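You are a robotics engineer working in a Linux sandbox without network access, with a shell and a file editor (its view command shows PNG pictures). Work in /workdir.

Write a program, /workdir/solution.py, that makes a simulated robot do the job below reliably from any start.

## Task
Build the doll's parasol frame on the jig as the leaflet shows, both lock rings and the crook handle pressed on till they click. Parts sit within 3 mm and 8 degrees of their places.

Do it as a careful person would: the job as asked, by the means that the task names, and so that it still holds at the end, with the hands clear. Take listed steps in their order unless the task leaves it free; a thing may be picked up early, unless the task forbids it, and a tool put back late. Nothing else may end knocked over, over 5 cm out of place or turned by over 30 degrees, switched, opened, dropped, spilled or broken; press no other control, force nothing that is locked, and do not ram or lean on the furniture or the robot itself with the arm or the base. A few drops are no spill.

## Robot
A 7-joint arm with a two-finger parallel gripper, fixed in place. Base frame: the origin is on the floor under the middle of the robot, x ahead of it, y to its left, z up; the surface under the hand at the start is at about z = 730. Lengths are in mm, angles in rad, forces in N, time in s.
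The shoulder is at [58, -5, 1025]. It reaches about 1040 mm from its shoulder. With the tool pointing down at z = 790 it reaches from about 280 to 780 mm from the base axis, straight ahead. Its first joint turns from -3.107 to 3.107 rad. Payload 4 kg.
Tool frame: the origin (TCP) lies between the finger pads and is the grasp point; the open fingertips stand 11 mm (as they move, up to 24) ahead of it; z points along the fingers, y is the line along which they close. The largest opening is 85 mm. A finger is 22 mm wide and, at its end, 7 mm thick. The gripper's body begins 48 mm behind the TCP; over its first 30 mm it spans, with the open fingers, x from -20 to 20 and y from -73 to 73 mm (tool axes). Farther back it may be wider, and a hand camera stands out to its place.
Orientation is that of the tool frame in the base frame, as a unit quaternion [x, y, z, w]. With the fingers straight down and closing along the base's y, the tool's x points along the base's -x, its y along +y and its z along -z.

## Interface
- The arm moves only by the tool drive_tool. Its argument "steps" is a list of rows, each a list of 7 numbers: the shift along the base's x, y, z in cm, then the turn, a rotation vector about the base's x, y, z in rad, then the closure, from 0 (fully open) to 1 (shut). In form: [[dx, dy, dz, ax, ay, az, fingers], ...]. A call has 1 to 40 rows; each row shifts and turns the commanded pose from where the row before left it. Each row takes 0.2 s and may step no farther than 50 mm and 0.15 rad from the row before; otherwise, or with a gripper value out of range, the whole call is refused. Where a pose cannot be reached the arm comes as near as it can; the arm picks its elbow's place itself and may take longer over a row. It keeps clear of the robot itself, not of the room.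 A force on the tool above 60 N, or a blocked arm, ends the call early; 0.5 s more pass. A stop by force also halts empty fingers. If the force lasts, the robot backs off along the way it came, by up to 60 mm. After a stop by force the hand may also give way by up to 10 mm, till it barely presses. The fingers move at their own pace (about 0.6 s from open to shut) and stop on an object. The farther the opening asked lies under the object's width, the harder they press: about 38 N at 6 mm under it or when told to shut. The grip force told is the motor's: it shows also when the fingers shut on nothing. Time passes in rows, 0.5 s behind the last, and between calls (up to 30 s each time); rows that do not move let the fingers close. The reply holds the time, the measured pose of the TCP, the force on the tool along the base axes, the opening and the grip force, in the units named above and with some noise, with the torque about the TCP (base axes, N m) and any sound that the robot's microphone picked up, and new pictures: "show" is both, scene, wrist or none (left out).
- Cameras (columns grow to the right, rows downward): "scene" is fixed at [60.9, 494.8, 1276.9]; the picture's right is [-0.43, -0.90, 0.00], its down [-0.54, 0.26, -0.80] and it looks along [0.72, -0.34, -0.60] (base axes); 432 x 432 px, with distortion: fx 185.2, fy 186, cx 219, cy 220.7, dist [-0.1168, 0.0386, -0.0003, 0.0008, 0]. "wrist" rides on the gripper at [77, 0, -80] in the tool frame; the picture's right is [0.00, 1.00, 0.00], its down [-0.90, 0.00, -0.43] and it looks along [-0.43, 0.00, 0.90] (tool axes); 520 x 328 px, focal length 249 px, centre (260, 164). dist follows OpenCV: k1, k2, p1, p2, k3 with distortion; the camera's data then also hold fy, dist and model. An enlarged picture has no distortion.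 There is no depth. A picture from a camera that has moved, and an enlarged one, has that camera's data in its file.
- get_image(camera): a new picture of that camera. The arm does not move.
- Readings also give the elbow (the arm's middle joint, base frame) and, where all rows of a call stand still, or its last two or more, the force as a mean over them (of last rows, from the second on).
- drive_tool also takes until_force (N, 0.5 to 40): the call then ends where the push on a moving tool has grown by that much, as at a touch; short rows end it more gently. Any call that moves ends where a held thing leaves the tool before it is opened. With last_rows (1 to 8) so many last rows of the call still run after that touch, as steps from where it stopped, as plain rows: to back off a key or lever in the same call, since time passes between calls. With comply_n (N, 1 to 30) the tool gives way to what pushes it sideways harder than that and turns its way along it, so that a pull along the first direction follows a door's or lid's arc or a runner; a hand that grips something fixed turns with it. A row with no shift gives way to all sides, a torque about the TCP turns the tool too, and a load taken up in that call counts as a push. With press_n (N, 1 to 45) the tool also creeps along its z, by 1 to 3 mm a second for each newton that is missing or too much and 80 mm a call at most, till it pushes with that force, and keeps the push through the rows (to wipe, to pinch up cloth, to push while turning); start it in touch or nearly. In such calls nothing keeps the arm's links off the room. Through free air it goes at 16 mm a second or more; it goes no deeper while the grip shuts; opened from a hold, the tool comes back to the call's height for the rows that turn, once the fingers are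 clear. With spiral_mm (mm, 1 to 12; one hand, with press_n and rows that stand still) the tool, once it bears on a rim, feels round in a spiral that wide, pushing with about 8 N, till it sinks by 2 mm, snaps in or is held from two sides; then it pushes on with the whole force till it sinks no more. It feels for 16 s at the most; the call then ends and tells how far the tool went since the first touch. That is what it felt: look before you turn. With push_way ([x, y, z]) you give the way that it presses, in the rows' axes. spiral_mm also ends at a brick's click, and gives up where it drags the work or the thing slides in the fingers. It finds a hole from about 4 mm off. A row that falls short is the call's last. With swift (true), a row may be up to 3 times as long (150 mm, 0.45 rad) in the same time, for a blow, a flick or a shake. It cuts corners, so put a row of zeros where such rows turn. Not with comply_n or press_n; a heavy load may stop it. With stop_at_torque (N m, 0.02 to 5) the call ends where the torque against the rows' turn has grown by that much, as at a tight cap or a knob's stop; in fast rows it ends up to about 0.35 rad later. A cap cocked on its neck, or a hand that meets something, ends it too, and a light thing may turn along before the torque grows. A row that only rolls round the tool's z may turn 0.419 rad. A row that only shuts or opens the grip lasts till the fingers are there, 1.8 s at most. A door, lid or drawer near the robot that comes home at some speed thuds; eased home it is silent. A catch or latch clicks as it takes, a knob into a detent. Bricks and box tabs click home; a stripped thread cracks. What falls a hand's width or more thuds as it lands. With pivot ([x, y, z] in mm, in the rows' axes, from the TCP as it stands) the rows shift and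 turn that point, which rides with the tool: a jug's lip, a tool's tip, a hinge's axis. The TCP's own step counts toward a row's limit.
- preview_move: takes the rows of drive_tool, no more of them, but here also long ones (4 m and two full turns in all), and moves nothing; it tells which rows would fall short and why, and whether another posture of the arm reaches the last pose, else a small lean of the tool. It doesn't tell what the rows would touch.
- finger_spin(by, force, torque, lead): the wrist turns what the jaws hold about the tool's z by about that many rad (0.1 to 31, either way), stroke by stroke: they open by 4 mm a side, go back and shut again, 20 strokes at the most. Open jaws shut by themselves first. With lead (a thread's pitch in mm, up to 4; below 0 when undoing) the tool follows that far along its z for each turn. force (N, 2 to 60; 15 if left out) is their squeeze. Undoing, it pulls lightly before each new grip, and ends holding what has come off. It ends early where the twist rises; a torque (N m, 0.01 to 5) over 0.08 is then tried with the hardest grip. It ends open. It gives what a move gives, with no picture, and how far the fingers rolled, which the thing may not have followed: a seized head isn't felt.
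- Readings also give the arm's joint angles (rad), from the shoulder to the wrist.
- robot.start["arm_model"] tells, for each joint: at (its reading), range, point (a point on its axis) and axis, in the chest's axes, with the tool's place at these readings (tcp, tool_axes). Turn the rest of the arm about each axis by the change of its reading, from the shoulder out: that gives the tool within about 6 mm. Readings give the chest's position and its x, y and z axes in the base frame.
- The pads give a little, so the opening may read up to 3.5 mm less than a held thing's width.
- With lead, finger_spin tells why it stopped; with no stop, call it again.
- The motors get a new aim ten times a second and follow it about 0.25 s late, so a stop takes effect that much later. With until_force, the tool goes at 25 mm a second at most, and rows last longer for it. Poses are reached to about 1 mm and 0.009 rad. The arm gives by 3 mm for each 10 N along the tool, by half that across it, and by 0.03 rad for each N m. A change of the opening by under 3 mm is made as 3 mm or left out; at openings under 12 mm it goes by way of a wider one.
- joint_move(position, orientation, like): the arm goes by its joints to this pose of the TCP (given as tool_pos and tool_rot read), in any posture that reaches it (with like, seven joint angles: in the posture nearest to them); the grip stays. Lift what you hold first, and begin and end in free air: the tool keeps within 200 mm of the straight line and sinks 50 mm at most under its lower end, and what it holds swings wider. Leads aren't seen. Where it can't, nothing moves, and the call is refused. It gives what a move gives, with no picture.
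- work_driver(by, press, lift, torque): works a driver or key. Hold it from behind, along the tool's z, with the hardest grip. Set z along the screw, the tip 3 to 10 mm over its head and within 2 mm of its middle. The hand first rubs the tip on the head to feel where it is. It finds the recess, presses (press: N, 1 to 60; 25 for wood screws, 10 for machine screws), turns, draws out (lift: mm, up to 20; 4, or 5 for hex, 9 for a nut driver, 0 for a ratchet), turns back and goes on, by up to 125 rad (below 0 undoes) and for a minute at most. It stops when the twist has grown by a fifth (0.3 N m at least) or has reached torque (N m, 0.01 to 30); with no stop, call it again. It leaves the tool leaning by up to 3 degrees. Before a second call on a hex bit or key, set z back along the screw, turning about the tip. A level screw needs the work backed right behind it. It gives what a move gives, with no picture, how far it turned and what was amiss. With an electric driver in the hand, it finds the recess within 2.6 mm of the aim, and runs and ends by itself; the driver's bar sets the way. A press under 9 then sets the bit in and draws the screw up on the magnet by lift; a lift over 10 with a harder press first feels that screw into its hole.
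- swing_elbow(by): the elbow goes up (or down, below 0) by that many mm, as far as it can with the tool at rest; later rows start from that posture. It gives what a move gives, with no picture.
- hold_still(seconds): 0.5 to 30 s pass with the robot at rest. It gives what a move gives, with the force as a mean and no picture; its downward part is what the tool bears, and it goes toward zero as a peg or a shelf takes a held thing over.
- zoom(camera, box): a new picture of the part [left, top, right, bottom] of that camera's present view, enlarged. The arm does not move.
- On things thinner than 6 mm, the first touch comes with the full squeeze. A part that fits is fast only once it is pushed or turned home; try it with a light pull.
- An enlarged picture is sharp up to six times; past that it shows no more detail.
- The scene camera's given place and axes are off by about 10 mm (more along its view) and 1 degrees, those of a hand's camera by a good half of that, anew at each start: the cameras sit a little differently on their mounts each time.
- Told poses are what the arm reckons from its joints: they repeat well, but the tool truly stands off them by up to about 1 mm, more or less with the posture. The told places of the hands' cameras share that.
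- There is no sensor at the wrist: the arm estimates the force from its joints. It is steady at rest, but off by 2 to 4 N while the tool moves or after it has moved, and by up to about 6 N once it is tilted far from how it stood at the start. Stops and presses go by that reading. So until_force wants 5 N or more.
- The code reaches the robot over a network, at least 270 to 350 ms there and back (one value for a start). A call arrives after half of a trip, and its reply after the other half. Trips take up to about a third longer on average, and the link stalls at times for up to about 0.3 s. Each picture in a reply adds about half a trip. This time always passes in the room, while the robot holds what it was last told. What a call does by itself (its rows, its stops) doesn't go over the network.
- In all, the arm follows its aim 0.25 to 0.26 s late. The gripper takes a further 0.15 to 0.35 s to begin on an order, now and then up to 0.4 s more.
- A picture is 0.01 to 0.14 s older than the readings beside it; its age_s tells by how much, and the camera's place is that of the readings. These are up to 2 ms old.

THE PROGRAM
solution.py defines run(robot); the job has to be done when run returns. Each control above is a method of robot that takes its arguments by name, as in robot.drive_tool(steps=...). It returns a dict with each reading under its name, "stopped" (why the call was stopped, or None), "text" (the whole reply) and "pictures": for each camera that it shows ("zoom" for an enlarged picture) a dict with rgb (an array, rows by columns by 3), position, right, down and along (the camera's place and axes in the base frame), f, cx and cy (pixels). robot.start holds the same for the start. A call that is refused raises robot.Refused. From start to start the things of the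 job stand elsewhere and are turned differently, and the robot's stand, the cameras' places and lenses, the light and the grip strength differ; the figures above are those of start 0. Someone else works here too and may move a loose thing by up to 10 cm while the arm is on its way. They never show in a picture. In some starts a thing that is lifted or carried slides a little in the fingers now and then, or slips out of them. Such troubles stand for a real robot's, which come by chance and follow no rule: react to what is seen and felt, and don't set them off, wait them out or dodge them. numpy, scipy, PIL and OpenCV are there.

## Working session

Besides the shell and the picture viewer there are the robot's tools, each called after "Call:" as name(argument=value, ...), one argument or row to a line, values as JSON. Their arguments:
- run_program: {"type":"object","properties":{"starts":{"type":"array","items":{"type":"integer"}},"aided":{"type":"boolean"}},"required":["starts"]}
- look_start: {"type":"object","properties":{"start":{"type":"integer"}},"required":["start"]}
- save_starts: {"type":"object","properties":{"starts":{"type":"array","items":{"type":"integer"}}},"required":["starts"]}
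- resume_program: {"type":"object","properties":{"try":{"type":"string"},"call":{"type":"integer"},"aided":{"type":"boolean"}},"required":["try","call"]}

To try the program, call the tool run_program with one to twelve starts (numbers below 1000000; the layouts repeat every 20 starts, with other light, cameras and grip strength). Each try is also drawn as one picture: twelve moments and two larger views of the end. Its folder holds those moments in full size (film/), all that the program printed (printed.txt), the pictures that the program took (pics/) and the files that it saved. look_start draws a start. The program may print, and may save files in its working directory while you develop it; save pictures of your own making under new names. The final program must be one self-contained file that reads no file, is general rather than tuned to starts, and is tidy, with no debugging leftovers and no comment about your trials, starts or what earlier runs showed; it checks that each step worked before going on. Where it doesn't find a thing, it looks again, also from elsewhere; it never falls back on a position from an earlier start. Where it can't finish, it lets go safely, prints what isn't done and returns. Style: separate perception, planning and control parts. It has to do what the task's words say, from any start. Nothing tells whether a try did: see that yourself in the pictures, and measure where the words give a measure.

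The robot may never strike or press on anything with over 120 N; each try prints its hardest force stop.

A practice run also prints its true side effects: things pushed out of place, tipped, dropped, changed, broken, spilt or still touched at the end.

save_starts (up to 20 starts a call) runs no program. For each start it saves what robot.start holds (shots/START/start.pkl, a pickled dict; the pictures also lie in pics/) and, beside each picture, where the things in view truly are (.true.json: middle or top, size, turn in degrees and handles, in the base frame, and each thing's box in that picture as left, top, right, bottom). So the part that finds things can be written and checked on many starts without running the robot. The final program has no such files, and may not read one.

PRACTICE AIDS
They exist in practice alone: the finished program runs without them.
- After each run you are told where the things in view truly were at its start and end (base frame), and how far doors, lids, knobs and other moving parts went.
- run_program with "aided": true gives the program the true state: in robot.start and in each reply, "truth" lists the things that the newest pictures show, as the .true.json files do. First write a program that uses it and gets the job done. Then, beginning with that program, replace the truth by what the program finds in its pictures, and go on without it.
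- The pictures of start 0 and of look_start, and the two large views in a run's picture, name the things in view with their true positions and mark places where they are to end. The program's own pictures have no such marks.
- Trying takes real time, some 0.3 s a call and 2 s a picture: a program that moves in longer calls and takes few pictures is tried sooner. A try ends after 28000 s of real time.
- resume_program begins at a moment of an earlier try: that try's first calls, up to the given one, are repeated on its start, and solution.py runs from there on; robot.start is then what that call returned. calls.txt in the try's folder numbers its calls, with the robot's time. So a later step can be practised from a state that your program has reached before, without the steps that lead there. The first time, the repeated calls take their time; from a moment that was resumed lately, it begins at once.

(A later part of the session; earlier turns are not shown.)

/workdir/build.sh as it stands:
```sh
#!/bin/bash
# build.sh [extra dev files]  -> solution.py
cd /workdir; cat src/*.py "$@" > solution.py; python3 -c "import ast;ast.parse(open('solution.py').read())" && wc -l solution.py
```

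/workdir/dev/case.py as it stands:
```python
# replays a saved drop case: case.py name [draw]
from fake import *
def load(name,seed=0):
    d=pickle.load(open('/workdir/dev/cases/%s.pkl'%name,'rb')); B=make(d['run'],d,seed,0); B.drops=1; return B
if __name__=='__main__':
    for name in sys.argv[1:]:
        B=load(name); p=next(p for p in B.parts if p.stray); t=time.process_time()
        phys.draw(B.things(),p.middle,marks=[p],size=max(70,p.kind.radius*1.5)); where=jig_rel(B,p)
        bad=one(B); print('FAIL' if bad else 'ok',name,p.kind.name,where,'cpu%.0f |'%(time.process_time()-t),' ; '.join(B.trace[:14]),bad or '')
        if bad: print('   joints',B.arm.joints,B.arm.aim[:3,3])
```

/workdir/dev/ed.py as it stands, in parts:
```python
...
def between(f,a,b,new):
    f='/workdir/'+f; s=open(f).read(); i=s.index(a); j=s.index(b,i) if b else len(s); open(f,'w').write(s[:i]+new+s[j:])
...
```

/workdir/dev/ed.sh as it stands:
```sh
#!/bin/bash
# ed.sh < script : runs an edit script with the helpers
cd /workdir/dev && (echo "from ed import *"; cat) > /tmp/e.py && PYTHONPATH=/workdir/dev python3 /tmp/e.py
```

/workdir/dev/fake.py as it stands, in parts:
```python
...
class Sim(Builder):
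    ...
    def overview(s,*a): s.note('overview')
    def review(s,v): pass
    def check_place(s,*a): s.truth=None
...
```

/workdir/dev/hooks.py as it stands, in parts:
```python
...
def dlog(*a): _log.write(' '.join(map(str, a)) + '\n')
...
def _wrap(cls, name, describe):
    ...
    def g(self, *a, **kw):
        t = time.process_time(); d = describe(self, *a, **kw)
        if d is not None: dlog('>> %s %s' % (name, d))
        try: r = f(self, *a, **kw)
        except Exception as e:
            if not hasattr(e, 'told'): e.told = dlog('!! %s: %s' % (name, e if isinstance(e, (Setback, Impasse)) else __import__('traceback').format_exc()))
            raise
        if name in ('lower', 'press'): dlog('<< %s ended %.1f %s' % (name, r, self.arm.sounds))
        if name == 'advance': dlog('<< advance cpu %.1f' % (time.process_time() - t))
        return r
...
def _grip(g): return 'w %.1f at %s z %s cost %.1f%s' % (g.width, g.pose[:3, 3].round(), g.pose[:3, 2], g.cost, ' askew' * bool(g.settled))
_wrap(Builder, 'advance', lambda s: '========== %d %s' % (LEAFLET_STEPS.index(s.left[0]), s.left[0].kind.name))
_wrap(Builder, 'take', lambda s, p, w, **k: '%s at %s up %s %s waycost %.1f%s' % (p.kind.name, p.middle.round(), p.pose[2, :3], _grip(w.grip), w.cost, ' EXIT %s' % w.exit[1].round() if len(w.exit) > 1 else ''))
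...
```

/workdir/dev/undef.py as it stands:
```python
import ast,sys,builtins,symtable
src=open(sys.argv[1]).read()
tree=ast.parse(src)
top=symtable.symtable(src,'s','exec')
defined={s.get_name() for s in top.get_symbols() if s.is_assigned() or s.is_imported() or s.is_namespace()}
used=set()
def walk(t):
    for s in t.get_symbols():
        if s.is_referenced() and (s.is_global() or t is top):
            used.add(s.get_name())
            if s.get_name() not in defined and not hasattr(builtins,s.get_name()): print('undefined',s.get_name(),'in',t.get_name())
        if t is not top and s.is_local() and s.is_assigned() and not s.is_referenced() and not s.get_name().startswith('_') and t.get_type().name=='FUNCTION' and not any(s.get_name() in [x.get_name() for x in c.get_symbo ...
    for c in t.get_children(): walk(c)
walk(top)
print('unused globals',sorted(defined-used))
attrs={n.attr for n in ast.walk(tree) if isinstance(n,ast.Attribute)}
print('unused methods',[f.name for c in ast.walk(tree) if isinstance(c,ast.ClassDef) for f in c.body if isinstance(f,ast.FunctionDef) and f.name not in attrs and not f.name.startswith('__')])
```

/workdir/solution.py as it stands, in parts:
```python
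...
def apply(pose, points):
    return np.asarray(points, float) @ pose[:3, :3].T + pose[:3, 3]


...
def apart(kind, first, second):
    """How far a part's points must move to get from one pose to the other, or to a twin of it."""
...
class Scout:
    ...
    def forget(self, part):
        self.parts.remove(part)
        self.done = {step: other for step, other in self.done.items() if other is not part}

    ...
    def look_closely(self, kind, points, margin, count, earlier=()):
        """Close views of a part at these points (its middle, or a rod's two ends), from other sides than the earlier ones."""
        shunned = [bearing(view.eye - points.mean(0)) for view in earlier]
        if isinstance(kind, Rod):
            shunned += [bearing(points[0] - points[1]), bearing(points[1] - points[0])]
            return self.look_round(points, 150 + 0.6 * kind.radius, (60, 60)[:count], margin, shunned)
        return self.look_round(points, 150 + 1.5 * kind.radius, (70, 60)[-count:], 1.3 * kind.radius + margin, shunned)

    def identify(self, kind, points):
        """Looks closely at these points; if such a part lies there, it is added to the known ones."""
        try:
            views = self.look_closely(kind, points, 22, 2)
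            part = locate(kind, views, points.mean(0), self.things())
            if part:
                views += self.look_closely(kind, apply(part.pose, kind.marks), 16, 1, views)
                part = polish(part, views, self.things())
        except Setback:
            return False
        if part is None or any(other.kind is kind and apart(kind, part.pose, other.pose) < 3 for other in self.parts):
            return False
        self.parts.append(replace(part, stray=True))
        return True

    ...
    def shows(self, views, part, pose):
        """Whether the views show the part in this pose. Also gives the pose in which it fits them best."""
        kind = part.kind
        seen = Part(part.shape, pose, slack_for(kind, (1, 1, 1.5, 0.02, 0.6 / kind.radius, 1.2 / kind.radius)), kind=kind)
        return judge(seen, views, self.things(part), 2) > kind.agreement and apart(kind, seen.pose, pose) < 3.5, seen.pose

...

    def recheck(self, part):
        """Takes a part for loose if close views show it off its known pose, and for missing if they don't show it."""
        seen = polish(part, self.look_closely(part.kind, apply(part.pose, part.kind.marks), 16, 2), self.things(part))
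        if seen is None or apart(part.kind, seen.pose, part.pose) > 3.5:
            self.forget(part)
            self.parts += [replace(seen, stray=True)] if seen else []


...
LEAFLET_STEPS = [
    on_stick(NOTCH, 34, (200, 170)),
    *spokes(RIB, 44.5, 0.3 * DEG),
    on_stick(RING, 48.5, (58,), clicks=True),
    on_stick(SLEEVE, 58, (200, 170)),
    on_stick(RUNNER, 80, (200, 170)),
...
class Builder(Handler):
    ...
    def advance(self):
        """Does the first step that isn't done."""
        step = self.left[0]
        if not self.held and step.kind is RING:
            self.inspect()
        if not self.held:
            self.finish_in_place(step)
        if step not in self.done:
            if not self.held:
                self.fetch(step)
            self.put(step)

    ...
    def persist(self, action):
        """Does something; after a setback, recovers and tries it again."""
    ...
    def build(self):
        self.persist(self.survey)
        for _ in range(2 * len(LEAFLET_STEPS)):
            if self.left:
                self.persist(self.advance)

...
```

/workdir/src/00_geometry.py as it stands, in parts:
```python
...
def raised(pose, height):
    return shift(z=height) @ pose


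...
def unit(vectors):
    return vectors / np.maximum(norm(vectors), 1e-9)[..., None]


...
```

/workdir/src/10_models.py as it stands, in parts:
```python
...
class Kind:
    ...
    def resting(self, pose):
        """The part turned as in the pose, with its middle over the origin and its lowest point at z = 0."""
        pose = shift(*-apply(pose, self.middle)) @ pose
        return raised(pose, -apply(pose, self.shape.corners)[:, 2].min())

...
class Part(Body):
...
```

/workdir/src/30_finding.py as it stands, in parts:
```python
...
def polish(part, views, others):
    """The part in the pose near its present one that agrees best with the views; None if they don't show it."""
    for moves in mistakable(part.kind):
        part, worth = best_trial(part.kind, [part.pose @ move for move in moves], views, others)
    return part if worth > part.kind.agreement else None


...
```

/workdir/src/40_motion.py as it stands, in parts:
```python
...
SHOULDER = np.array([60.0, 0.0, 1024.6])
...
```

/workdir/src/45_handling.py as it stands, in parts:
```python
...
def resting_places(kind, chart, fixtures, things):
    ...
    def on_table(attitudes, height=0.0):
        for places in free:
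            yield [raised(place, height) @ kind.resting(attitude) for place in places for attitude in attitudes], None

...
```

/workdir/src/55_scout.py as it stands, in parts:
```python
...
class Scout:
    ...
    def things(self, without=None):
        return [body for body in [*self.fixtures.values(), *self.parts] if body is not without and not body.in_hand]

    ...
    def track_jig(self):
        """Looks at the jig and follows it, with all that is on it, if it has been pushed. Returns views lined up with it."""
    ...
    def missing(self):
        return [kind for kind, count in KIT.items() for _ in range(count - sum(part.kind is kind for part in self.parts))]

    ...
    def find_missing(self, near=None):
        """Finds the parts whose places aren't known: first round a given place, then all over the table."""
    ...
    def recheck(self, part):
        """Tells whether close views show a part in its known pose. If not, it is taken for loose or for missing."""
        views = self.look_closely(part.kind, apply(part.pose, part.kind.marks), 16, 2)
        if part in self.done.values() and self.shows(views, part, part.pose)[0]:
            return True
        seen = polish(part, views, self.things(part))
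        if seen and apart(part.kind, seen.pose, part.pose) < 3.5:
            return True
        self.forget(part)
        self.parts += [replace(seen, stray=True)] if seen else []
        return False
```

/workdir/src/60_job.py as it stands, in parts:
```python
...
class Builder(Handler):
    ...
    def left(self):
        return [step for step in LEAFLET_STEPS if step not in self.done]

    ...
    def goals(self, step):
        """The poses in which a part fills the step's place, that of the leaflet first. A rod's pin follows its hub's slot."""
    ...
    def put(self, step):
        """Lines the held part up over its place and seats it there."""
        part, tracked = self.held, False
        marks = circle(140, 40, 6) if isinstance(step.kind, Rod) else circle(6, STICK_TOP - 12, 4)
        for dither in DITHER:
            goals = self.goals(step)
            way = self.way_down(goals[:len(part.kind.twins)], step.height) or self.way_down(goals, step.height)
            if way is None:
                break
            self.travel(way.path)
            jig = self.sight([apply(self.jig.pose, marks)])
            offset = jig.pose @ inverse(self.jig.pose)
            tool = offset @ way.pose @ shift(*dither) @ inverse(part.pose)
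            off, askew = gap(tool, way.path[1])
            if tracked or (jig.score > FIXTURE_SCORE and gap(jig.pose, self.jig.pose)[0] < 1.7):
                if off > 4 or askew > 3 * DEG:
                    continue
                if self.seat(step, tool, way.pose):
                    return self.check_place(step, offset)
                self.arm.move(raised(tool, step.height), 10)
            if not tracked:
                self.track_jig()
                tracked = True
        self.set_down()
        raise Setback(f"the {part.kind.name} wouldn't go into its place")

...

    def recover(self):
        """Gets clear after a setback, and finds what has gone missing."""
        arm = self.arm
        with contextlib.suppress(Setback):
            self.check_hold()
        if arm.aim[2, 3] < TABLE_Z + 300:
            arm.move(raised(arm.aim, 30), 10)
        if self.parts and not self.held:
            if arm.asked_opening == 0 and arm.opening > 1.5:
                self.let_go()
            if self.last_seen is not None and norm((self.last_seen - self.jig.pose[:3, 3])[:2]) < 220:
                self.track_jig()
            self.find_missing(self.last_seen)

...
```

```bash
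cd /workdir && dev/ed.sh <<'E'
sub(H,'''        for places in free:
            yield [raised(place, height) @ kind.resting(attitude) for place in places for attitude in attitudes], None''','''        """A part that lies is easiest to set upright when its top points at the robot."""
        for places in free:
            poses = [raised(place, height) @ kind.resting(attitude) for place in places for attitude in attitudes]
            facing = [pose for pose in poses if pose[:2, 2] @ unit((SHOULDER - pose[:3, 3])[:2]) > 0.8]
            yield from ((some, None) for some in (facing, poses) if some)''')
sub(S,'''        seen = polish(part, views, self.things(part))
        if seen and apart''','''        seen = polish(part, views, self.things(part))
        if seen and apart''')
sub(J,'''                self.track_jig()
            self.find_missing(self.last_seen)''','''                self.track_jig()
                self.look_in_place()
            self.find_missing(self.last_seen)''')
sub(J,'''    def recover(self):''','''    def look_in_place(self):
        """Sees whether a missing rod has fallen into the place that it was meant for."""
        step = self.left[0]
        if isinstance(step.kind, Rod) and step.kind in self.missing():
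            self.parts.append(Part(step.kind.shape, self.goals(step)[0], kind=step.kind, stray=True))
            self.recheck(self.parts[-1])

    def recover(self):''')
E
cd dev; export OMP_NUM_THREADS=1 OPENBLAS_NUM_THREADS=1; sed -i 's/    def review(s,v): pass/    def review(s,v): pass\n    def look_in_place(s): pass/' fake.py; python3 case.py c_12_9 b_5_9 b_4_19 b_3_19 | cut -c1-500
```

```text
ok c_12_9 runner jig r71 h35 up[ 0.4 0.8 -0.4] cpu8 | drag -> jig r116 h35 up[ 0.4 0.8 -0.4] ; take c5.3+0.6 ; set [1. 0. 0.] -> table h19 up[ 0.9 0. -0.4] ; take c4.0+0.5 
ok b_5_9 runner board h23 up[-0.7 -0.7 -0.2] cpu10 | drag -> table h19 up[-0.7 -0.6 -0.5] ; take c4.3+0.6 ; swap ; set [0.5 0.  0.9] -> table h22 up[0. 0. 1.] ; take c0.9+0.2 
ok b_4_19 crook handle board h21 up[ 0.6 -0.7 -0.3] cpu5 | take c4.3+1.4 ; set [ 0.8 -0.6  0. ] -> table h6 up[ 0. -1. 0.] ; take c4.0+0.8 ; set [ 0. -1.  0.] -> table h6 up[ 0. -1. 0.] ; take c2.0+0.6 
ok b_3_19 crook handle jig r151 h14 up[-0.5 -0.9 0. ] cpu7 | drag -> table h14 up[ 0. -1. -0.3] ; take c4.0+0.9 ; set [ 0. -1.  0.] -> table h6 up[ 0. -1. 0.] ; take c2.0+0.5 
```

```bash
cd /workdir && dev/ed.sh <<'E'
between(S,'    def recheck(',None,'''    def examine(self, part, likely):
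        """The part as close views show it at or near its pose, if they do. A likely pose is kept unless they speak against it."""
        views = self.look_closely(part.kind, apply(part.pose, part.kind.marks), 16, 2)
        return part if likely and self.shows(views, part, part.pose)[0] else polish(part, views, self.things(part))

    def recheck(self, part):
        """Tells whether close views show a part in its known pose. If not, it is taken for loose or for missing."""
        seen = self.examine(part, part in self.done.values())
        if seen and apart(part.kind, seen.pose, part.pose) < 3.5:
            return True
        self.forget(part)
        self.admit(seen)
        return False
''')
sub(S,'''        if part is None or any(other.kind is kind and apart(kind, part.pose, other.pose) < 3 for other in self.parts):
            return False
''','''        return self.admit(part)

    def admit(self, part):
        """Adds a part that has been seen to the known ones, unless it is one of them."""
        if part is None or any(other.kind is part.kind and apart(part.kind, part.pose, other.pose) < 3 for other in self.parts):
            return False
''')
sub(J,'''            self.parts.append(Part(step.kind.shape, self.goals(step)[0], kind=step.kind, stray=True))
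            self.recheck(self.parts[-1])
''','''            self.admit(self.examine(Part(step.kind.shape, self.goals(step)[0], kind=step.kind), True))
''')
sub(J,'''        step = self.left[0]
        if isinstance(step.kind, Rod) and step.kind in self.missing():
            self.admit''','''        for step in self.left[:1]:
            if isinstance(step.kind, Rod) and step.kind in self.missing():
                self.admit''')
sub(J,'''        """Does the first step that isn't done."""
        step = self.left[0]
''','''        """Does the first step that isn't done."""
        if not self.left:
            return
        step = self.left[0]
''')
sub(J,'''            if self.left:
                self.persist(self.advance)''','''            self.persist(self.advance)''')
sub(D,"lambda s: '========== %d %s' % (LEAFLET_STEPS.index(s.left[0]), s.left[0].kind.name))","lambda s: '========== %d %s' % (LEAFLET_STEPS.index(s.left[0]), s.left[0].kind.name) if s.left else None)")
sub(D,"if name == 'advance': dlog(","if name == 'advance' and d: dlog(")
E
./build.sh dev/hooks.py && python3 dev/undef.py solution.py | grep -v "unused local"
```

```text
2702 solution.py
unused globals ['re', 'run']
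unused methods []
```

Call:
run_program(
  starts=[12,13,14,16,18,19],
  aided=true,
)

```text
start 12: the program ran to its end; ended at 1026 s after 434 calls; force stops 0; side effects: none; picture: runs/026_start12/film.png
truly, at the start (base frame, mm): short black notch middle [532.0, 121.0, 742.0], turned -63.0 degrees; yellow stop sleeve middle [532.0, 350.0, 753.0], turned -43.0 degrees; tall green runner middle [606.0, 193.0, 752.0], turned -112.0 degrees; gold tip cup middle [588.0, 333.0, 748.0], turned 99.0 degrees; long bamboo rib middle [75.0, 807.0, 760.0], turned 46.0 degrees; red stretcher middle [-21.0, 707.0, 755.0], turned 46.0 degrees; long bamboo rib middle [100.0, 783.0, 760.0], turned 46.0 degrees; red stretcher middle [3.0, 684.0, 755.0], turned 46.0 degrees; long bamboo rib middle [124.0, 760.0, 760.0], turned 46.0 degrees; red stretcher middle [28.0, 660.0, 755.0], turned 46.0 degrees; long bamboo rib middle [149.0, 736.0, 760.0], turned 46.0 degrees; red stretcher middle [52.0, 636.0, 755.0], turned 46.0 degrees; long bamboo rib middle [173.0, 713.0, 760.0], turned 46.0 degrees; red stretcher middle [77.0, 613.0, 755.0], turned 46.0 degrees; long bamboo rib middle [198.0, 689.0, 760.0], turned 46.0 degrees; red stretcher middle [101.0, 589.0, 755.0], turned 46.0 degrees
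truly, at the end (base frame, mm): short black notch middle [341.0, 511.0, 776.0], turned 15.0 degrees; tall green runner middle [341.0, 510.0, 832.0], turned -45.0 degrees; gold tip cup middle [341.0, 510.0, 896.0], turned 149.0 degrees; red collar middle [340.0, 511.0, 908.0], turned -14.0 degrees; long bamboo rib middle [317.0, 426.0, 778.0], turned -105.0 degrees; red stretcher middle [327.0, 462.0, 801.0], turned -105.0 degrees; long bamboo rib middle [255.0, 488.0, 778.0], turned -165.0 degrees; red stretcher middle [292.0, 498.0, 801.0], turned -165.0 degrees; long bamboo rib middle [278.0, 573.0, 778.0], turned 135.0 degrees; red stretcher middle [305.0, 546.0, 801.0], turned 135.0 degrees; long bamboo rib middle [364.0, 596.0, 778.0], turned 75.0 degrees; red stretcher middle [355.0, 559.0, 801.0], turned 75.0 degrees; long bamboo rib middle [427.0, 534.0, 778.0], turned 15.0 degrees; red stretcher middle [389.0, 523.0, 801.0], turned 16.0 degrees; long bamboo rib middle [403.0, 448.0, 778.0], turned -45.0 degrees; white lock ring middle [341.0, 510.0, 829.0], turned -15.0 degrees
the lock ring wouldn't go into its place
stopped in row 16: the held thing left the tool; the command
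the lock ring wouldn't go into its place
the robot refused a move: it found no way there; nothing mov
The frame is built.

start 13: the program ran to its end; ended at 810 s after 347 calls; force stops 0; side effects: none; picture: runs/026_start13/film.png
truly, at the start (base frame, mm): short black notch middle [442.0, -73.0, 754.0], turned -90.0 degrees; yellow stop sleeve middle [582.0, -73.0, 753.0], turned -90.0 degrees; tall green runner middle [555.0, -233.0, 752.0], turned -32.0 degrees; gold tip cup middle [675.0, -247.0, 736.0], turned -117.0 degrees; red collar middle [652.0, -73.0, 751.0], turned -90.0 degrees; long bamboo rib middle [587.0, 560.0, 760.0], turned -4.0 degrees; red stretcher middle [448.0, 571.0, 755.0], turned -4.0 degrees; long bamboo rib middle [584.0, 527.0, 760.0], turned -4.0 degrees; red stretcher middle [446.0, 537.0, 755.0], turned -4.0 degrees; long bamboo rib middle [582.0, 493.0, 760.0], turned -4.0 degrees; red stretcher middle [443.0, 503.0, 755.0], turned -4.0 degrees; long bamboo rib middle [579.0, 459.0, 760.0], turned -4.0 degrees; red stretcher middle [441.0, 469.0, 755.0], turned -4.0 degrees; long bamboo rib middle [577.0, 425.0, 760.0], turned -4.0 degrees; red stretcher middle [438.0, 435.0, 755.0], turned -4.0 degrees; long bamboo rib middle [574.0, 391.0, 760.0], turned -4.0 degrees
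truly, at the end (base frame, mm): short black notch middle [553.0, 170.0, 776.0], turned -90.0 degrees; tall green runner middle [553.0, 170.0, 832.0], turned 30.0 degrees; gold tip cup middle [552.0, 171.0, 896.0], turned -78.0 degrees; red collar middle [552.0, 170.0, 908.0], turned -60.0 degrees; long bamboo rib middle [476.0, 125.0, 778.0], turned -150.0 degrees; red stretcher middle [509.0, 144.0, 801.0], turned -150.0 degrees; long bamboo rib middle [478.0, 214.0, 778.0], turned 150.0 degrees; red stretcher middle [509.0, 196.0, 801.0], turned 150.0 degrees; long bamboo rib middle [552.0, 259.0, 778.0], turned 90.0 degrees; red stretcher middle [552.0, 221.0, 801.0], turned 91.0 degrees; long bamboo rib middle [629.0, 215.0, 778.0], turned 30.0 degrees; red stretcher middle [596.0, 196.0, 801.0], turned 30.0 degrees; long bamboo rib middle [629.0, 127.0, 778.0], turned -30.0 degrees; red stretcher middle [596.0, 145.0, 801.0], turned -29.0 degrees; long bamboo rib middle [553.0, 81.0, 778.0], turned -90.0 degrees; red stretcher middle [554.0, 120.0, 801.0], turned -90.0 degrees
The frame is built.

start 14: the program ran to its end; ended at 863 s after 368 calls; force stops 0; side effects: none; picture: runs/026_start14/film.png
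truly, at the start (base frame, mm): short black notch middle [461.0, -241.0, 742.0], turned 30.0 degrees; yellow stop sleeve middle [532.0, -73.0, 753.0], turned -90.0 degrees; tall green runner middle [596.0, -242.0, 752.0], turned 163.0 degrees; gold tip cup middle [367.0, -176.0, 748.0], turned -142.0 degrees; red collar middle [602.0, -73.0, 751.0], turned -90.0 degrees; long bamboo rib middle [559.0, 596.0, 760.0], turned 9.0 degrees; red stretcher middle [422.0, 573.0, 755.0], turned 9.0 degrees; long bamboo rib middle [565.0, 563.0, 760.0], turned 9.0 degrees; red stretcher middle [428.0, 540.0, 755.0], turned 9.0 degrees; long bamboo rib middle [570.0, 529.0, 760.0], turned 9.0 degrees; red stretcher middle [433.0, 506.0, 755.0], turned 9.0 degrees; long bamboo rib middle [576.0, 495.0, 760.0], turned 9.0 degrees; red stretcher middle [439.0, 473.0, 755.0], turned 9.0 degrees; long bamboo rib middle [581.0, 462.0, 760.0], turned 9.0 degrees; red stretcher middle [445.0, 439.0, 755.0], turned 9.0 degrees; long bamboo rib middle [587.0, 428.0, 760.0], turned 9.0 degrees
truly, at the end (base frame, mm): short black notch middle [502.0, 170.0, 776.0], turned 30.0 degrees; tall green runner middle [502.0, 170.0, 832.0], turned -150.0 degrees; gold tip cup middle [502.0, 170.0, 896.0], turned -68.0 degrees; red collar middle [502.0, 170.0, 908.0], turned -63.0 degrees; long bamboo rib middle [426.0, 125.0, 778.0], turned -150.0 degrees; red stretcher middle [459.0, 144.0, 801.0], turned -150.0 degrees; long bamboo rib middle [424.0, 215.0, 778.0], turned 150.0 degrees; red stretcher middle [458.0, 195.0, 801.0], turned 150.0 degrees; long bamboo rib middle [502.0, 260.0, 778.0], turned 90.0 degrees; red stretcher middle [502.0, 222.0, 801.0], turned 90.0 degrees;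 long bamboo rib middle [579.0, 215.0, 778.0], turned 30.0 degrees; red stretcher middle [546.0, 196.0, 801.0], turned 30.0 degrees; long bamboo rib middle [580.0, 126.0, 778.0], turned -30.0 degrees; red stretcher middle [546.0, 146.0, 801.0], turned -30.0 degrees; long bamboo rib middle [502.0, 81.0, 778.0], turned -90.0 degrees; white lock ring middle [502.0, 170.0, 783.0], turned -105.0 degrees
stopped in row 5: the held thing left the tool; the commande
The frame is built.

start 16: the program ran to its end; ended at 907 s after 378 calls; force stops 0; side effects: none; picture: runs/026_start16/film.png
truly, at the start (base frame, mm): short black notch middle [435.0, 261.0, 754.0], turned -45.0 degrees; yellow stop sleeve middle [534.0, 360.0, 753.0], turned -45.0 degrees; tall green runner middle [639.0, 255.0, 758.0], turned -136.0 degrees; gold tip cup middle [390.0, 196.0, 736.0], turned 145.0 degrees; red stretcher middle [5.0, 717.0, 755.0], turned 35.0 degrees; long bamboo rib middle [138.0, 769.0, 760.0], turned 35.0 degrees; red stretcher middle [25.0, 689.0, 755.0], turned 35.0 degrees; long bamboo rib middle [158.0, 741.0, 760.0], turned 35.0 degrees; red stretcher middle [44.0, 662.0, 755.0], turned 35.0 degrees; long bamboo rib middle [177.0, 713.0, 760.0], turned 35.0 degrees; red stretcher middle [63.0, 634.0, 755.0], turned 35.0 degrees; long bamboo rib middle [197.0, 685.0, 760.0], turned 35.0 degrees; red stretcher middle [83.0, 606.0, 755.0], turned 35.0 degrees; white lock ring middle [484.0, 310.0, 752.0], turned -45.0 degrees; white lock ring middle [544.0, 251.0, 752.0], turned -45.0 degrees; crook handle middle [648.0, 344.0, 774.0], turned -45.0 degrees
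truly, at the end (base frame, mm): short black notch middle [341.0, 511.0, 776.0], turned 15.0 degrees; tall green runner middle [341.0, 511.0, 832.0], turned -105.0 degrees; gold tip cup middle [340.0, 511.0, 896.0], turned 137.0 degrees; red collar middle [341.0, 511.0, 908.0], turned -16.0 degrees; long bamboo rib middle [317.0, 425.0, 778.0], turned -105.0 degrees; red stretcher middle [328.0, 462.0, 801.0], turned -105.0 degrees; long bamboo rib middle [255.0, 488.0, 778.0], turned -165.0 degrees; red stretcher middle [292.0, 497.0, 801.0], turned -165.0 degrees; long bamboo rib middle [279.0, 573.0, 778.0], turned 135.0 degrees; red stretcher middle [306.0, 546.0, 801.0], turned 135.0 degrees; long bamboo rib middle [364.0, 596.0, 778.0], turned 75.0 degrees; red stretcher middle [354.0, 559.0, 801.0], turned 75.0 degrees; long bamboo rib middle [426.0, 534.0, 778.0], turned 15.0 degrees; red stretcher middle [390.0, 523.0, 801.0], turned 15.0 degrees; long bamboo rib middle [403.0, 448.0, 778.0], turned -45.0 degrees; white lock ring middle [341.0, 511.0, 783.0], turned 0.0 degrees
The frame is built.

start 18: the program ran to its end; ended at 438 s after 187 calls; force stops 0; side effects: none; picture: runs/026_start18/film.png
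truly, at the start (base frame, mm): short black notch middle [492.0, -73.0, 754.0], turned -90.0 degrees; yellow stop sleeve middle [632.0, -73.0, 753.0], turned -90.0 degrees; tall green runner middle [429.0, -160.0, 758.0], turned 47.0 degrees; gold tip cup middle [529.0, -276.0, 736.0], turned -96.0 degrees; long bamboo rib middle [615.0, 585.0, 760.0], turned 2.0 degrees; long bamboo rib middle [616.0, 551.0, 760.0], turned 2.0 degrees; red stretcher middle [478.0, 546.0, 755.0], turned 2.0 degrees; long bamboo rib middle [618.0, 517.0, 760.0], turned 2.0 degrees; red stretcher middle [479.0, 512.0, 755.0], turned 2.0 degrees; long bamboo rib middle [619.0, 483.0, 760.0], turned 2.0 degrees; red stretcher middle [480.0, 478.0, 755.0], turned 2.0 degrees; long bamboo rib middle [620.0, 449.0, 760.0], turned 2.0 degrees; red stretcher middle [481.0, 444.0, 755.0], turned 2.0 degrees; long bamboo rib middle [621.0, 415.0, 760.0], turned 2.0 degrees; red stretcher middle [483.0, 410.0, 755.0], turned 2.0 degrees; white lock ring middle [562.0, -73.0, 752.0], turned -90.0 degrees
truly, at the end (base frame, mm): short black notch middle [602.0, 170.0, 776.0], turned -90.0 degrees; yellow stop sleeve middle [632.0, -73.0, 753.0], turned -90.0 degrees; tall green runner middle [429.0, -160.0, 758.0], turned 47.0 degrees; gold tip cup middle [529.0, -276.0, 736.0], turned -96.0 degrees; long bamboo rib middle [615.0, 585.0, 760.0], turned 2.0 degrees; long bamboo rib middle [616.0, 551.0, 760.0], turned 2.0 degrees; long bamboo rib middle [472.0, -377.0, 738.0], turned 0.0 degrees; long bamboo rib middle [678.0, 214.0, 778.0], turned 30.0 degrees; long bamboo rib middle [680.0, 126.0, 778.0], turned -30.0 degrees; long bamboo rib middle [602.0, 81.0, 778.0], turned -90.0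 degrees; white lock ring middle [562.0, -73.0, 752.0], turned -90.0 degrees; white lock ring middle [562.0, -157.0, 752.0], turned -90.0 degrees; hub board middle [597.0, -115.0, 743.0], turned -90.0 degrees
the robot refused a move: it found no way there; nothing mov
the robot refused a move: it found no way there; nothing mov
the robot refused a move: it found no way there; nothing mov
the robot refused a move: it found no way there; nothing mov
the robot refused a move: it found no way there; nothing mov
the robot refused a move: it found no way there; nothing mov
the robot refused a move: it found no way there; nothing mov
the robot refused a move: it found no way there; nothing mov
Stopped: the robot refused a move: it found no way there; no
Not done: rib, rib, rib, lock ring, sleeve, runner, stretche

start 19: the program ran to its end; ended at 894 s after 375 calls; force stops 0; side effects: none; picture: runs/026_start19/film.png
truly, at the start (base frame, mm): short black notch middle [407.0, -197.0, 742.0], turned 103.0 degrees; yellow stop sleeve middle [582.0, -23.0, 753.0], turned -90.0 degrees; tall green runner middle [718.0, -61.0, 752.0], turned 25.0 degrees; gold tip cup middle [610.0, -190.0, 736.0], turned -172.0 degrees; red collar middle [652.0, -23.0, 751.0], turned -90.0 degrees; long bamboo rib middle [596.0, 610.0, 760.0], turned 5.0 degrees; long bamboo rib middle [599.0, 576.0, 760.0], turned 5.0 degrees; long bamboo rib middle [603.0, 543.0, 760.0], turned 5.0 degrees; long bamboo rib middle [606.0, 509.0, 760.0], turned 5.0 degrees; long bamboo rib middle [609.0, 475.0, 760.0], turned 5.0 degrees; long bamboo rib middle [612.0, 441.0, 760.0], turned 5.0 degrees; white lock ring middle [512.0, -23.0, 752.0], turned -90.0 degrees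; white lock ring middle [512.0, -107.0, 752.0], turned -90.0 degrees; crook handle middle [652.0, -115.0, 774.0], turned -90.0 degrees; hub board middle [547.0, -65.0, 743.0], turned -90.0 degrees; frame leaflet middle [893.0, 1.0, 863.0], turned -84.0 degrees
truly, at the end (base frame, mm): short black notch middle [552.0, 220.0, 776.0], turned 90.0 degrees; tall green runner middle [552.0, 220.0, 832.0], turned 28.0 degrees; gold tip cup middle [552.0, 221.0, 896.0], turned -143.0 degrees; red collar middle [552.0, 220.0, 908.0], turned -75.0 degrees; long bamboo rib middle [475.0, 176.0, 778.0], turned -150.0 degrees; red stretcher middle [507.0, 196.0, 801.0], turned -150.0 degrees; long bamboo rib middle [475.0, 265.0, 778.0], turned 150.0 degrees; red stretcher middle [509.0, 246.0, 801.0], turned 150.0 degrees; long bamboo rib middle [553.0, 309.0, 778.0], turned 90.0 degrees; red stretcher middle [553.0, 271.0, 801.0], turned 91.0 degrees; long bamboo rib middle [629.0, 264.0, 778.0], turned 30.0 degrees; red stretcher middle [596.0, 245.0, 801.0], turned 30.0 degrees; long bamboo rib middle [629.0, 177.0, 778.0], turned -30.0 degrees; red stretcher middle [596.0, 195.0, 801.0], turned -30.0 degrees; long bamboo rib middle [552.0, 132.0, 778.0], turned -89.0 degrees; white lock ring middle [552.0, 220.0, 783.0], turned -45.0 degrees
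The frame is built.
```

```bash
cd /workdir; grep -n "refused" runs/026_start18/log.txt | head -3 | cut -c1-300; n=$(grep -n "refused" runs/026_start18/log.txt | head -1 | cut -d: -f1); sed -n "$((n-50)),$((n+14))p" runs/026_start18/log.txt | cut -c1-200; tail -5 runs/026_start18/calls.txt | cut -c1-400
```

```text
189:!! track_jig: the robot refused a move: it found no way there; nothing moved
190:PRINT Setback: the robot refused a move: it found no way there; nothing moved
206:!! track_jig: the robot refused a move: it found no way there; nothing moved
>> take rib at [618. 484. 760.] up [0. 0. 1.] w 5.0 at [95.  0. 19.] z [ 0.21 -0.   -0.98] cost 1.2 waycost 0.9
  #89 235.3s drive_tool20 up140  pos [640.4 483.8 812.7] F [-1.2 -0.5 -0.6] w 16.8  
  pic32 #90 zoom 1.6 view-aim [ 0.01 -0.33  0.28] q [ 0.77  1.22  0.08  0.52  0.06  1.24 -0.73]
fit21 take rib True d [ 0.85 -0.18  0.12 -0.48 -0.07 -0.01] | 1.23 1.23 1.21 1.11 1.05
  #91 237.3s drive_tool2 up0  pos [641.6 484.4 812.7] F [-0.1 -0.3  0.1] w 16.8  
  #92 239.9s drive_tool9 up-5 {'until_force': 8.0} pos [641.5 484.4 774.8] F [-0.5 -0.9  0.5] w 16.8  
  #93 241.4s drive_tool1 up0  pos [641.6 484.5 775.1] F [-0.4 -0.9  0.6] w 4.8  
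  #94 243.5s drive_tool6 up38  pos [641.2 484.2 814. ] F [ 0.  -0.9 -1.4] w 4.8  
  #95 247.4s drive_tool13 up2  pos [698.1 225.  815.8] F [-0.7 -1.3 -0.1] w 4.8  
  pic33 #96 zoom 1.5 view-aim [ 0.27 -0.28  1.31] q [ 0.25  0.95 -0.15  1.13  0.11  0.86  0.14]
  best follow_in_hand rib 0.85 d [ 0.02  0.12 -2.93 -0.61 -2.18  0.08] | 0.86 0.83 0.84 0.85 0.83
fit22 sight rib 0.84 d [ 0.06  0.05  0.02 -0.33 -0.38 -0.01] jig 0.67 d [ 0.09 -0.13  0.23  0.    0.    0.  ]
    in hand off grip [-0.05  0.28 -0.01 -0.87 -0.98  0.01]
  #97 249.6s drive_tool2 up0  pos [699.  225.2 815.2] F [-0.5 -1.9  0.2] w 4.8  
  #98 252.9s drive_tool12 up-5 {'until_force': 8.0} pos [699.9 225.4 793.4] F [-1.  -1.7  5.6] w 4.8  
<< lower ended 2.3 []
>> release at [616. 179. 774.] up [-0.01  0.    1.  ] tool z [ 0.15  0.11 -0.98]
  #99 254.1s drive_tool2 up4  pos [699.  225.8 793.7] F [ 0.9 -1.1  2.9] w 4.8  
  #100 255.4s drive_tool1 up0  pos [698.9 225.6 792.6] F [ 0.  -1.1  0.4] w 16.8  
  #101 257.2s drive_tool5 up38  pos [699.5 224.5 831.6] F [-1.  -1.1 -1.2] w 16.8  
  pic34 #102 zoom 1.6 view-aim [ 0.75 -0.56  0.47] q [ 0.24  0.95 -0.16  1.08  0.1   0.94  0.14]
fit23 check_place rib worth 1.24 edge 0.92 d [-0.06 -0.11  0.49 -0.01 -0.03 -0.12]
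<< advance cpu 2.2
>> advance ========== 4 rib
>> take rib at [616. 518. 760.] up [0. 0. 1.] w 5.0 at [90.  0. 19.] z [ 0.37 -0.   -0.93] cost 1.2 waycost 1.2
  #103 263.2s drive_tool9 up-1  pos [634.5 518.2 812.8] F [ 0.  -0.6  0.1] w 16.8  
  pic35 #104 zoom 1.6 view-aim [ 0.18  0.18 -0.37] q [ 0.9   1.17  0.2   0.69  0.1   1.02 -0.85]
fit24 take rib True d [ 0.93 -0.32  0.05 -0.67 -0.08 -0.02] | 1.21 1.21 1.04 1.08 0.98
  #105 265.2s drive_tool2 up0  pos [635.9 518.7 813. ] F [-0.4 -1.  -0.6] w 16.8  
  #106 267.9s drive_tool9 up-5 {'until_force': 8.0} pos [635.5 517.5 775. ] F [-0.2 -1.4 -0.3] w 16.8  
  #107 269.3s drive_tool1 up0  pos [635.6 517.4 775.4] F [-0.1 -1.5 -0.7] w 5.1  
  #108 271.4s drive_tool6 up38  pos [635.4 517.8 813.9] F [ 0.  -1.6 -1.3] w 4.8  
  #109 275.4s drive_tool13 up2  pos [602.4 275.9 815.8] F [-0.8 -0.6 -0.4] w 4.8  
  pic36 #110 zoom 1.5 view-aim [0.39 0.06 0.39] q [-0.07  1.   -0.72  1.35  0.31  0.82  1.04]
  best follow_in_hand rib 0.89 d [-1.07  1.07  3.78 -0.72 -1.58 -0.2 ] | 0.88 0.82 0.87 0.89 0.89
fit25 sight rib 0.89 d [-0.3   0.19  0.25 -0.4  -1.12 -0.06] jig 0.68 d [-0.23 -0.25  0.32  0.    0.    0.  ]
    in hand off grip [-0.82  0.88  0.4  -0.88 -2.49 -0.16]
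  #111 278.6s swing_elbow {'by': 300} pos [602.3 276.1 815.3] F [-1.5 -1.1  0. ] w 4.8  out of reach, approached as far as the arm can: row 1
  #112 280.3s drive_tool2 up-2  pos [603.7 277.2 811.1] F [-0.8 -0.9  0.8] w 4.8  
  pic37 #113 zoom 1.5 view-aim [ 0.53 -0.51  0.12] q [ 0.21  0.89 -0.19  1.33 -0.23  0.85  1.4 ]
  best follow_in_hand rib 0.84 d [-0.11  0.54  6.75 -0.5   1.82 -0.15] | 0.88 0.87 0.84 0.85 0.84
fit26 sight rib 0.88 d [-0.11  0.04  0.19 -0.27 -0.45 -0.01] jig 0.70 d [ 0.03 -0.13  0.25  0.    0.    0.  ]
    in hand off grip [-1.05  0.99  0.77 -1.49 -3.67 -0.15]
  #114 282.3s drive_tool2 up0  pos [602.7 278.2 810.6] F [-2.  -0.6  0.1] w 4.8  
  #115 285.0s drive_tool12 up-5 {'until_force': 8.0} pos [603.  278.1 795.6] F [-1.  -0.6  1. ] w 4.8 stopped in row 9: the force on the tool changed by as much as was asked 
<< lower ended 8.9 []
  #116 286.4s drive_tool3 up13  pos [602.  278.9 808.5] F [-0.2 -1.7 -1.5] w 4.8  
>> track_jig 
  #117 290.7s drive_tool14 up193  pos [ 586.5  197.  1000.7] F [-0.3 -0.5 -0.9] w 4.8  
  pic38 #118 zoom 1.6 view-aim [-0.69  1.23 -0.41] q [ 0.38  0.64 -0.11  1.11  0.21  1.4   1.59]
!! track_jig: the robot refused a move: it found no way there; nothing moved
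PRINT Setback: the robot refused a move: it found no way there; nothing moved
>> recover 
  #119 293.9s drive_tool5 up30  pos [ 586.   197.  1030.8] F [ 0.5 -1.4 -1. ] w 4.8  
>> advance ========== 4 rib
  #120 298.6s drive_tool18 up0  pos [601.5 278.6 807.6] F [-0.5 -1.8 -0.3] w 4.8  
  pic39 #121 zoom 1.4 view-aim [-1.11  0.61 -0.23] q [ 0.24  0.9  -0.15  1.32 -0.24  0.87  1.39]
  best follow_in_hand rib 0.86 d [ 0.13  0.28  7.33 -0.29  3.57 -0.11] | 0.88 0.87 0.87 0.87 0.86
fit27 sight rib 0.87 d [-0.09  0.03  0.14 -0.19 -0.12 -0.01] jig 0.66 d [-0.16 -0.15  0.3   0.    0.    0.  ]
    in hand off grip [-1.03  0.95  0.9  -1.8  -3.45 -0.14]
  #122 300.6s drive_tool2 up0  pos [603.4 278.8 808.1] F [-0.9 -1.7 -0.8] w 4.8  
  #123 303.3s drive_tool13 up-5 {'until_force': 8.0} pos [603.4 278.8 795.6] F [-0.5 -2.2  0.9] w 4.8 stopped in row 9: the force on the tool changed by as much as was asked 
<< lower ended 8.6 []
  #124 304.8s drive_tool3 up13  pos [602.  278.8 808.7] F [-0.7 -2.  -1. ] w 4.8  
>> track_jig 
175 427.6 s drive_tool
176 432.9 s drive_tool
177 434.4 s drive_tool
178 436.3 s drive_tool
179 437.7 s drive_tool
```

```bash
cd /workdir && grep -n "in hand off\|PRINT\|=====\|>> take\|set_down\|lower ended\|locate\|polish\|refused" runs/026_start12/log.txt | awk -F: '$1>230' | cut -c1-170 | grep -B6 -A3 "PRINT" | head -70
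```

```text
255:>> advance ========== 7 lock ring
270:>> take lock ring at [484. 299. 752.] up [0. 0. 1.] w 50.0 at [ 5.  0. 25.] z [-0.62 -0.   -0.79] cost 2.1 waycost 0.2
282:    in hand off grip [-0.53  0.3  -0.28 -0.42  3.27 -0.  ]
283:>> set_down 
288:    in hand off grip [-0.67  0.3  -0.25 -0.44  3.36  0.  ]
291:<< lower ended -0.1 []
297:PRINT Setback: the lock ring wouldn't go into its place
300:>> advance ========== 7 lock ring
315:>> take lock ring at [546. 242. 752.] up [0. 0. 1.] w 50.0 at [ 5.  0. 25.] z [-0.62 -0.   -0.79] cost 2.1 waycost 0.3
325:PRINT Setback: the arm stopped on its way: stopped in row 16: the held thing left the tool; the commanded pose is now the measured one
349:fit64 locate lock ring FOUND mid [503.53 313.49 751.77] up [0.12 0.23 0.96] cpu 1.4 | 0.98/0.70/0* 0.97/0.70/0 0.97/0.70/0 0.97/0.70/0 0.97/0.70/0 0.96/0.70/0
352:fit65 polish lock ring FOUND mid [503.5  313.44 751.89] up [0.12 0.24 0.96] moved 0 cpu 1.6 | 1.00/0.71 rival
353:>> advance ========== 7 lock ring
370:>> take lock ring at [504. 313. 752.] up [0.12 0.24 0.96] w 50.0 at [ 5.  0. 25.] z [-0.62 -0.   -0.79] cost 2.1 waycost 0.4
383:    in hand off grip [-0.69  0.07 -0.86 -0.35  3.09 -0.  ]
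384:>> set_down 
389:    in hand off grip [-0.73  0.08 -0.94 -0.32  3.13 -0.  ]
392:<< lower ended -0.3 ['heard: thud']
398:PRINT Setback: the lock ring wouldn't go into its place
401:>> advance ========== 7 lock ring
419:>> take lock ring at [565. 125. 734.] up [0. 0. 1.] w 50.0 at [ 8.  0. 24.] z [-0.69 -0.   -0.72] cost 2.5 waycost 0.4
431:    in hand off grip [ 0.01  0.09 -0.34 -0.04 -0.18  0.  ]
--
470:>> take runner at [605. 193. 752.] up [-0.  0.  1.] w 21.0 at [ 5.  0. 49.] z [-0.53 -0.   -0.85] cost 0.9 waycost 0.3
482:    in hand off grip [ 0.23 -0.05 -0.51 -0.02 -0.19  0.25]
485:<< lower ended -0.1 []
493:>> advance ========== 10 stretcher
494:>> take stretcher at [100. 589. 755.] up [0. 0. 1.] w 3.9 at [38.  0. 20.] z [ 0.34 -0.   -0.94] cost 0.0 waycost 0.4
496:!! take: the robot refused a move: it found no way there; nothing moved
497:PRINT Setback: the robot refused a move: it found no way there; nothing moved
500:>> advance ========== 10 stretcher
501:>> take stretcher at [100. 589. 755.] up [0. 0. 1.] w 3.9 at [38.  0. 20.] z [ 0.34 -0.   -0.94] cost 0.0 waycost 0.4
514:    in hand off grip [ 0.55 -0.22  0.15 -0.49 -0.38 -0.02]
--
735:>> advance ========== 19 crook handle
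736:>> take crook handle at [646. 340. 774.] up [-0.06  0.    1.  ] w 13.0 at [ 4.  0. 58.] z [ 0. -0. -1.] cost -0.3 waycost 0.9
748:    in hand off grip [ 0.59 -0.42 -0.73 -0.23 -0.74  0.26]
751:<< lower ended 11.3 []
764:    in hand off grip [ 0.66 -0.66 -0.66 -1.54 -1.   -2.31]
767:<< lower ended 0.7 []
779:PRINT The frame is built.
```

```bash
cd /workdir; ls; wc -l src/*; grep FAIL /tmp/c.txt | head; ps aux | grep fake | head -3; cat build.sh
```

```text
build.sh
dev
pics
runs
shots
solution.py
src
start0
   280 src/00_geometry.py
   398 src/10_models.py
   246 src/20_fitting.py
   330 src/30_finding.py
   304 src/40_motion.py
   271 src/45_handling.py
   114 src/50_arm.py
   244 src/55_scout.py
   392 src/60_job.py
  2579 total
FAIL c_12_9 runner takes35 rows4630 cpu89 | take c1.7+0.7 ; DROP h237 -> jig r71 h35 up[ 0.4 0.8 -0.4] ; swap ; drag -> jig r116 h35 up[ 0.4 0.8 -0.4] ; take c3.3+1.1 ; set [1. 0. 0.] -> table h19 up[ 0.9 0. -0.4] ; take c3.0+0.7 ; set [1. 0. 0.] -> table h19 up[ 0.9 0. -0.4] ; take c3.0+0.7 ; set [1. 0. 0.] -> table h19 up[ 0.9 0. -0.4] ; take c3.0+0.7 ; set [1. 0. 0.] -> table h19 up[ 0.9 0. -0.4] ; !no good grip on the runner was found ; take c3.0+0.5 => no good grip on the runner was found
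agent     8057  0.0  0.0   4320  2680 ?        S    07:52   0:00 grep fake
#!/bin/bash
# build.sh [extra dev files]  -> solution.py
cd /workdir; cat src/*.py "$@" > solution.py; python3 -c "import ast;ast.parse(open('solution.py').read())" && wc -l solution.py
```

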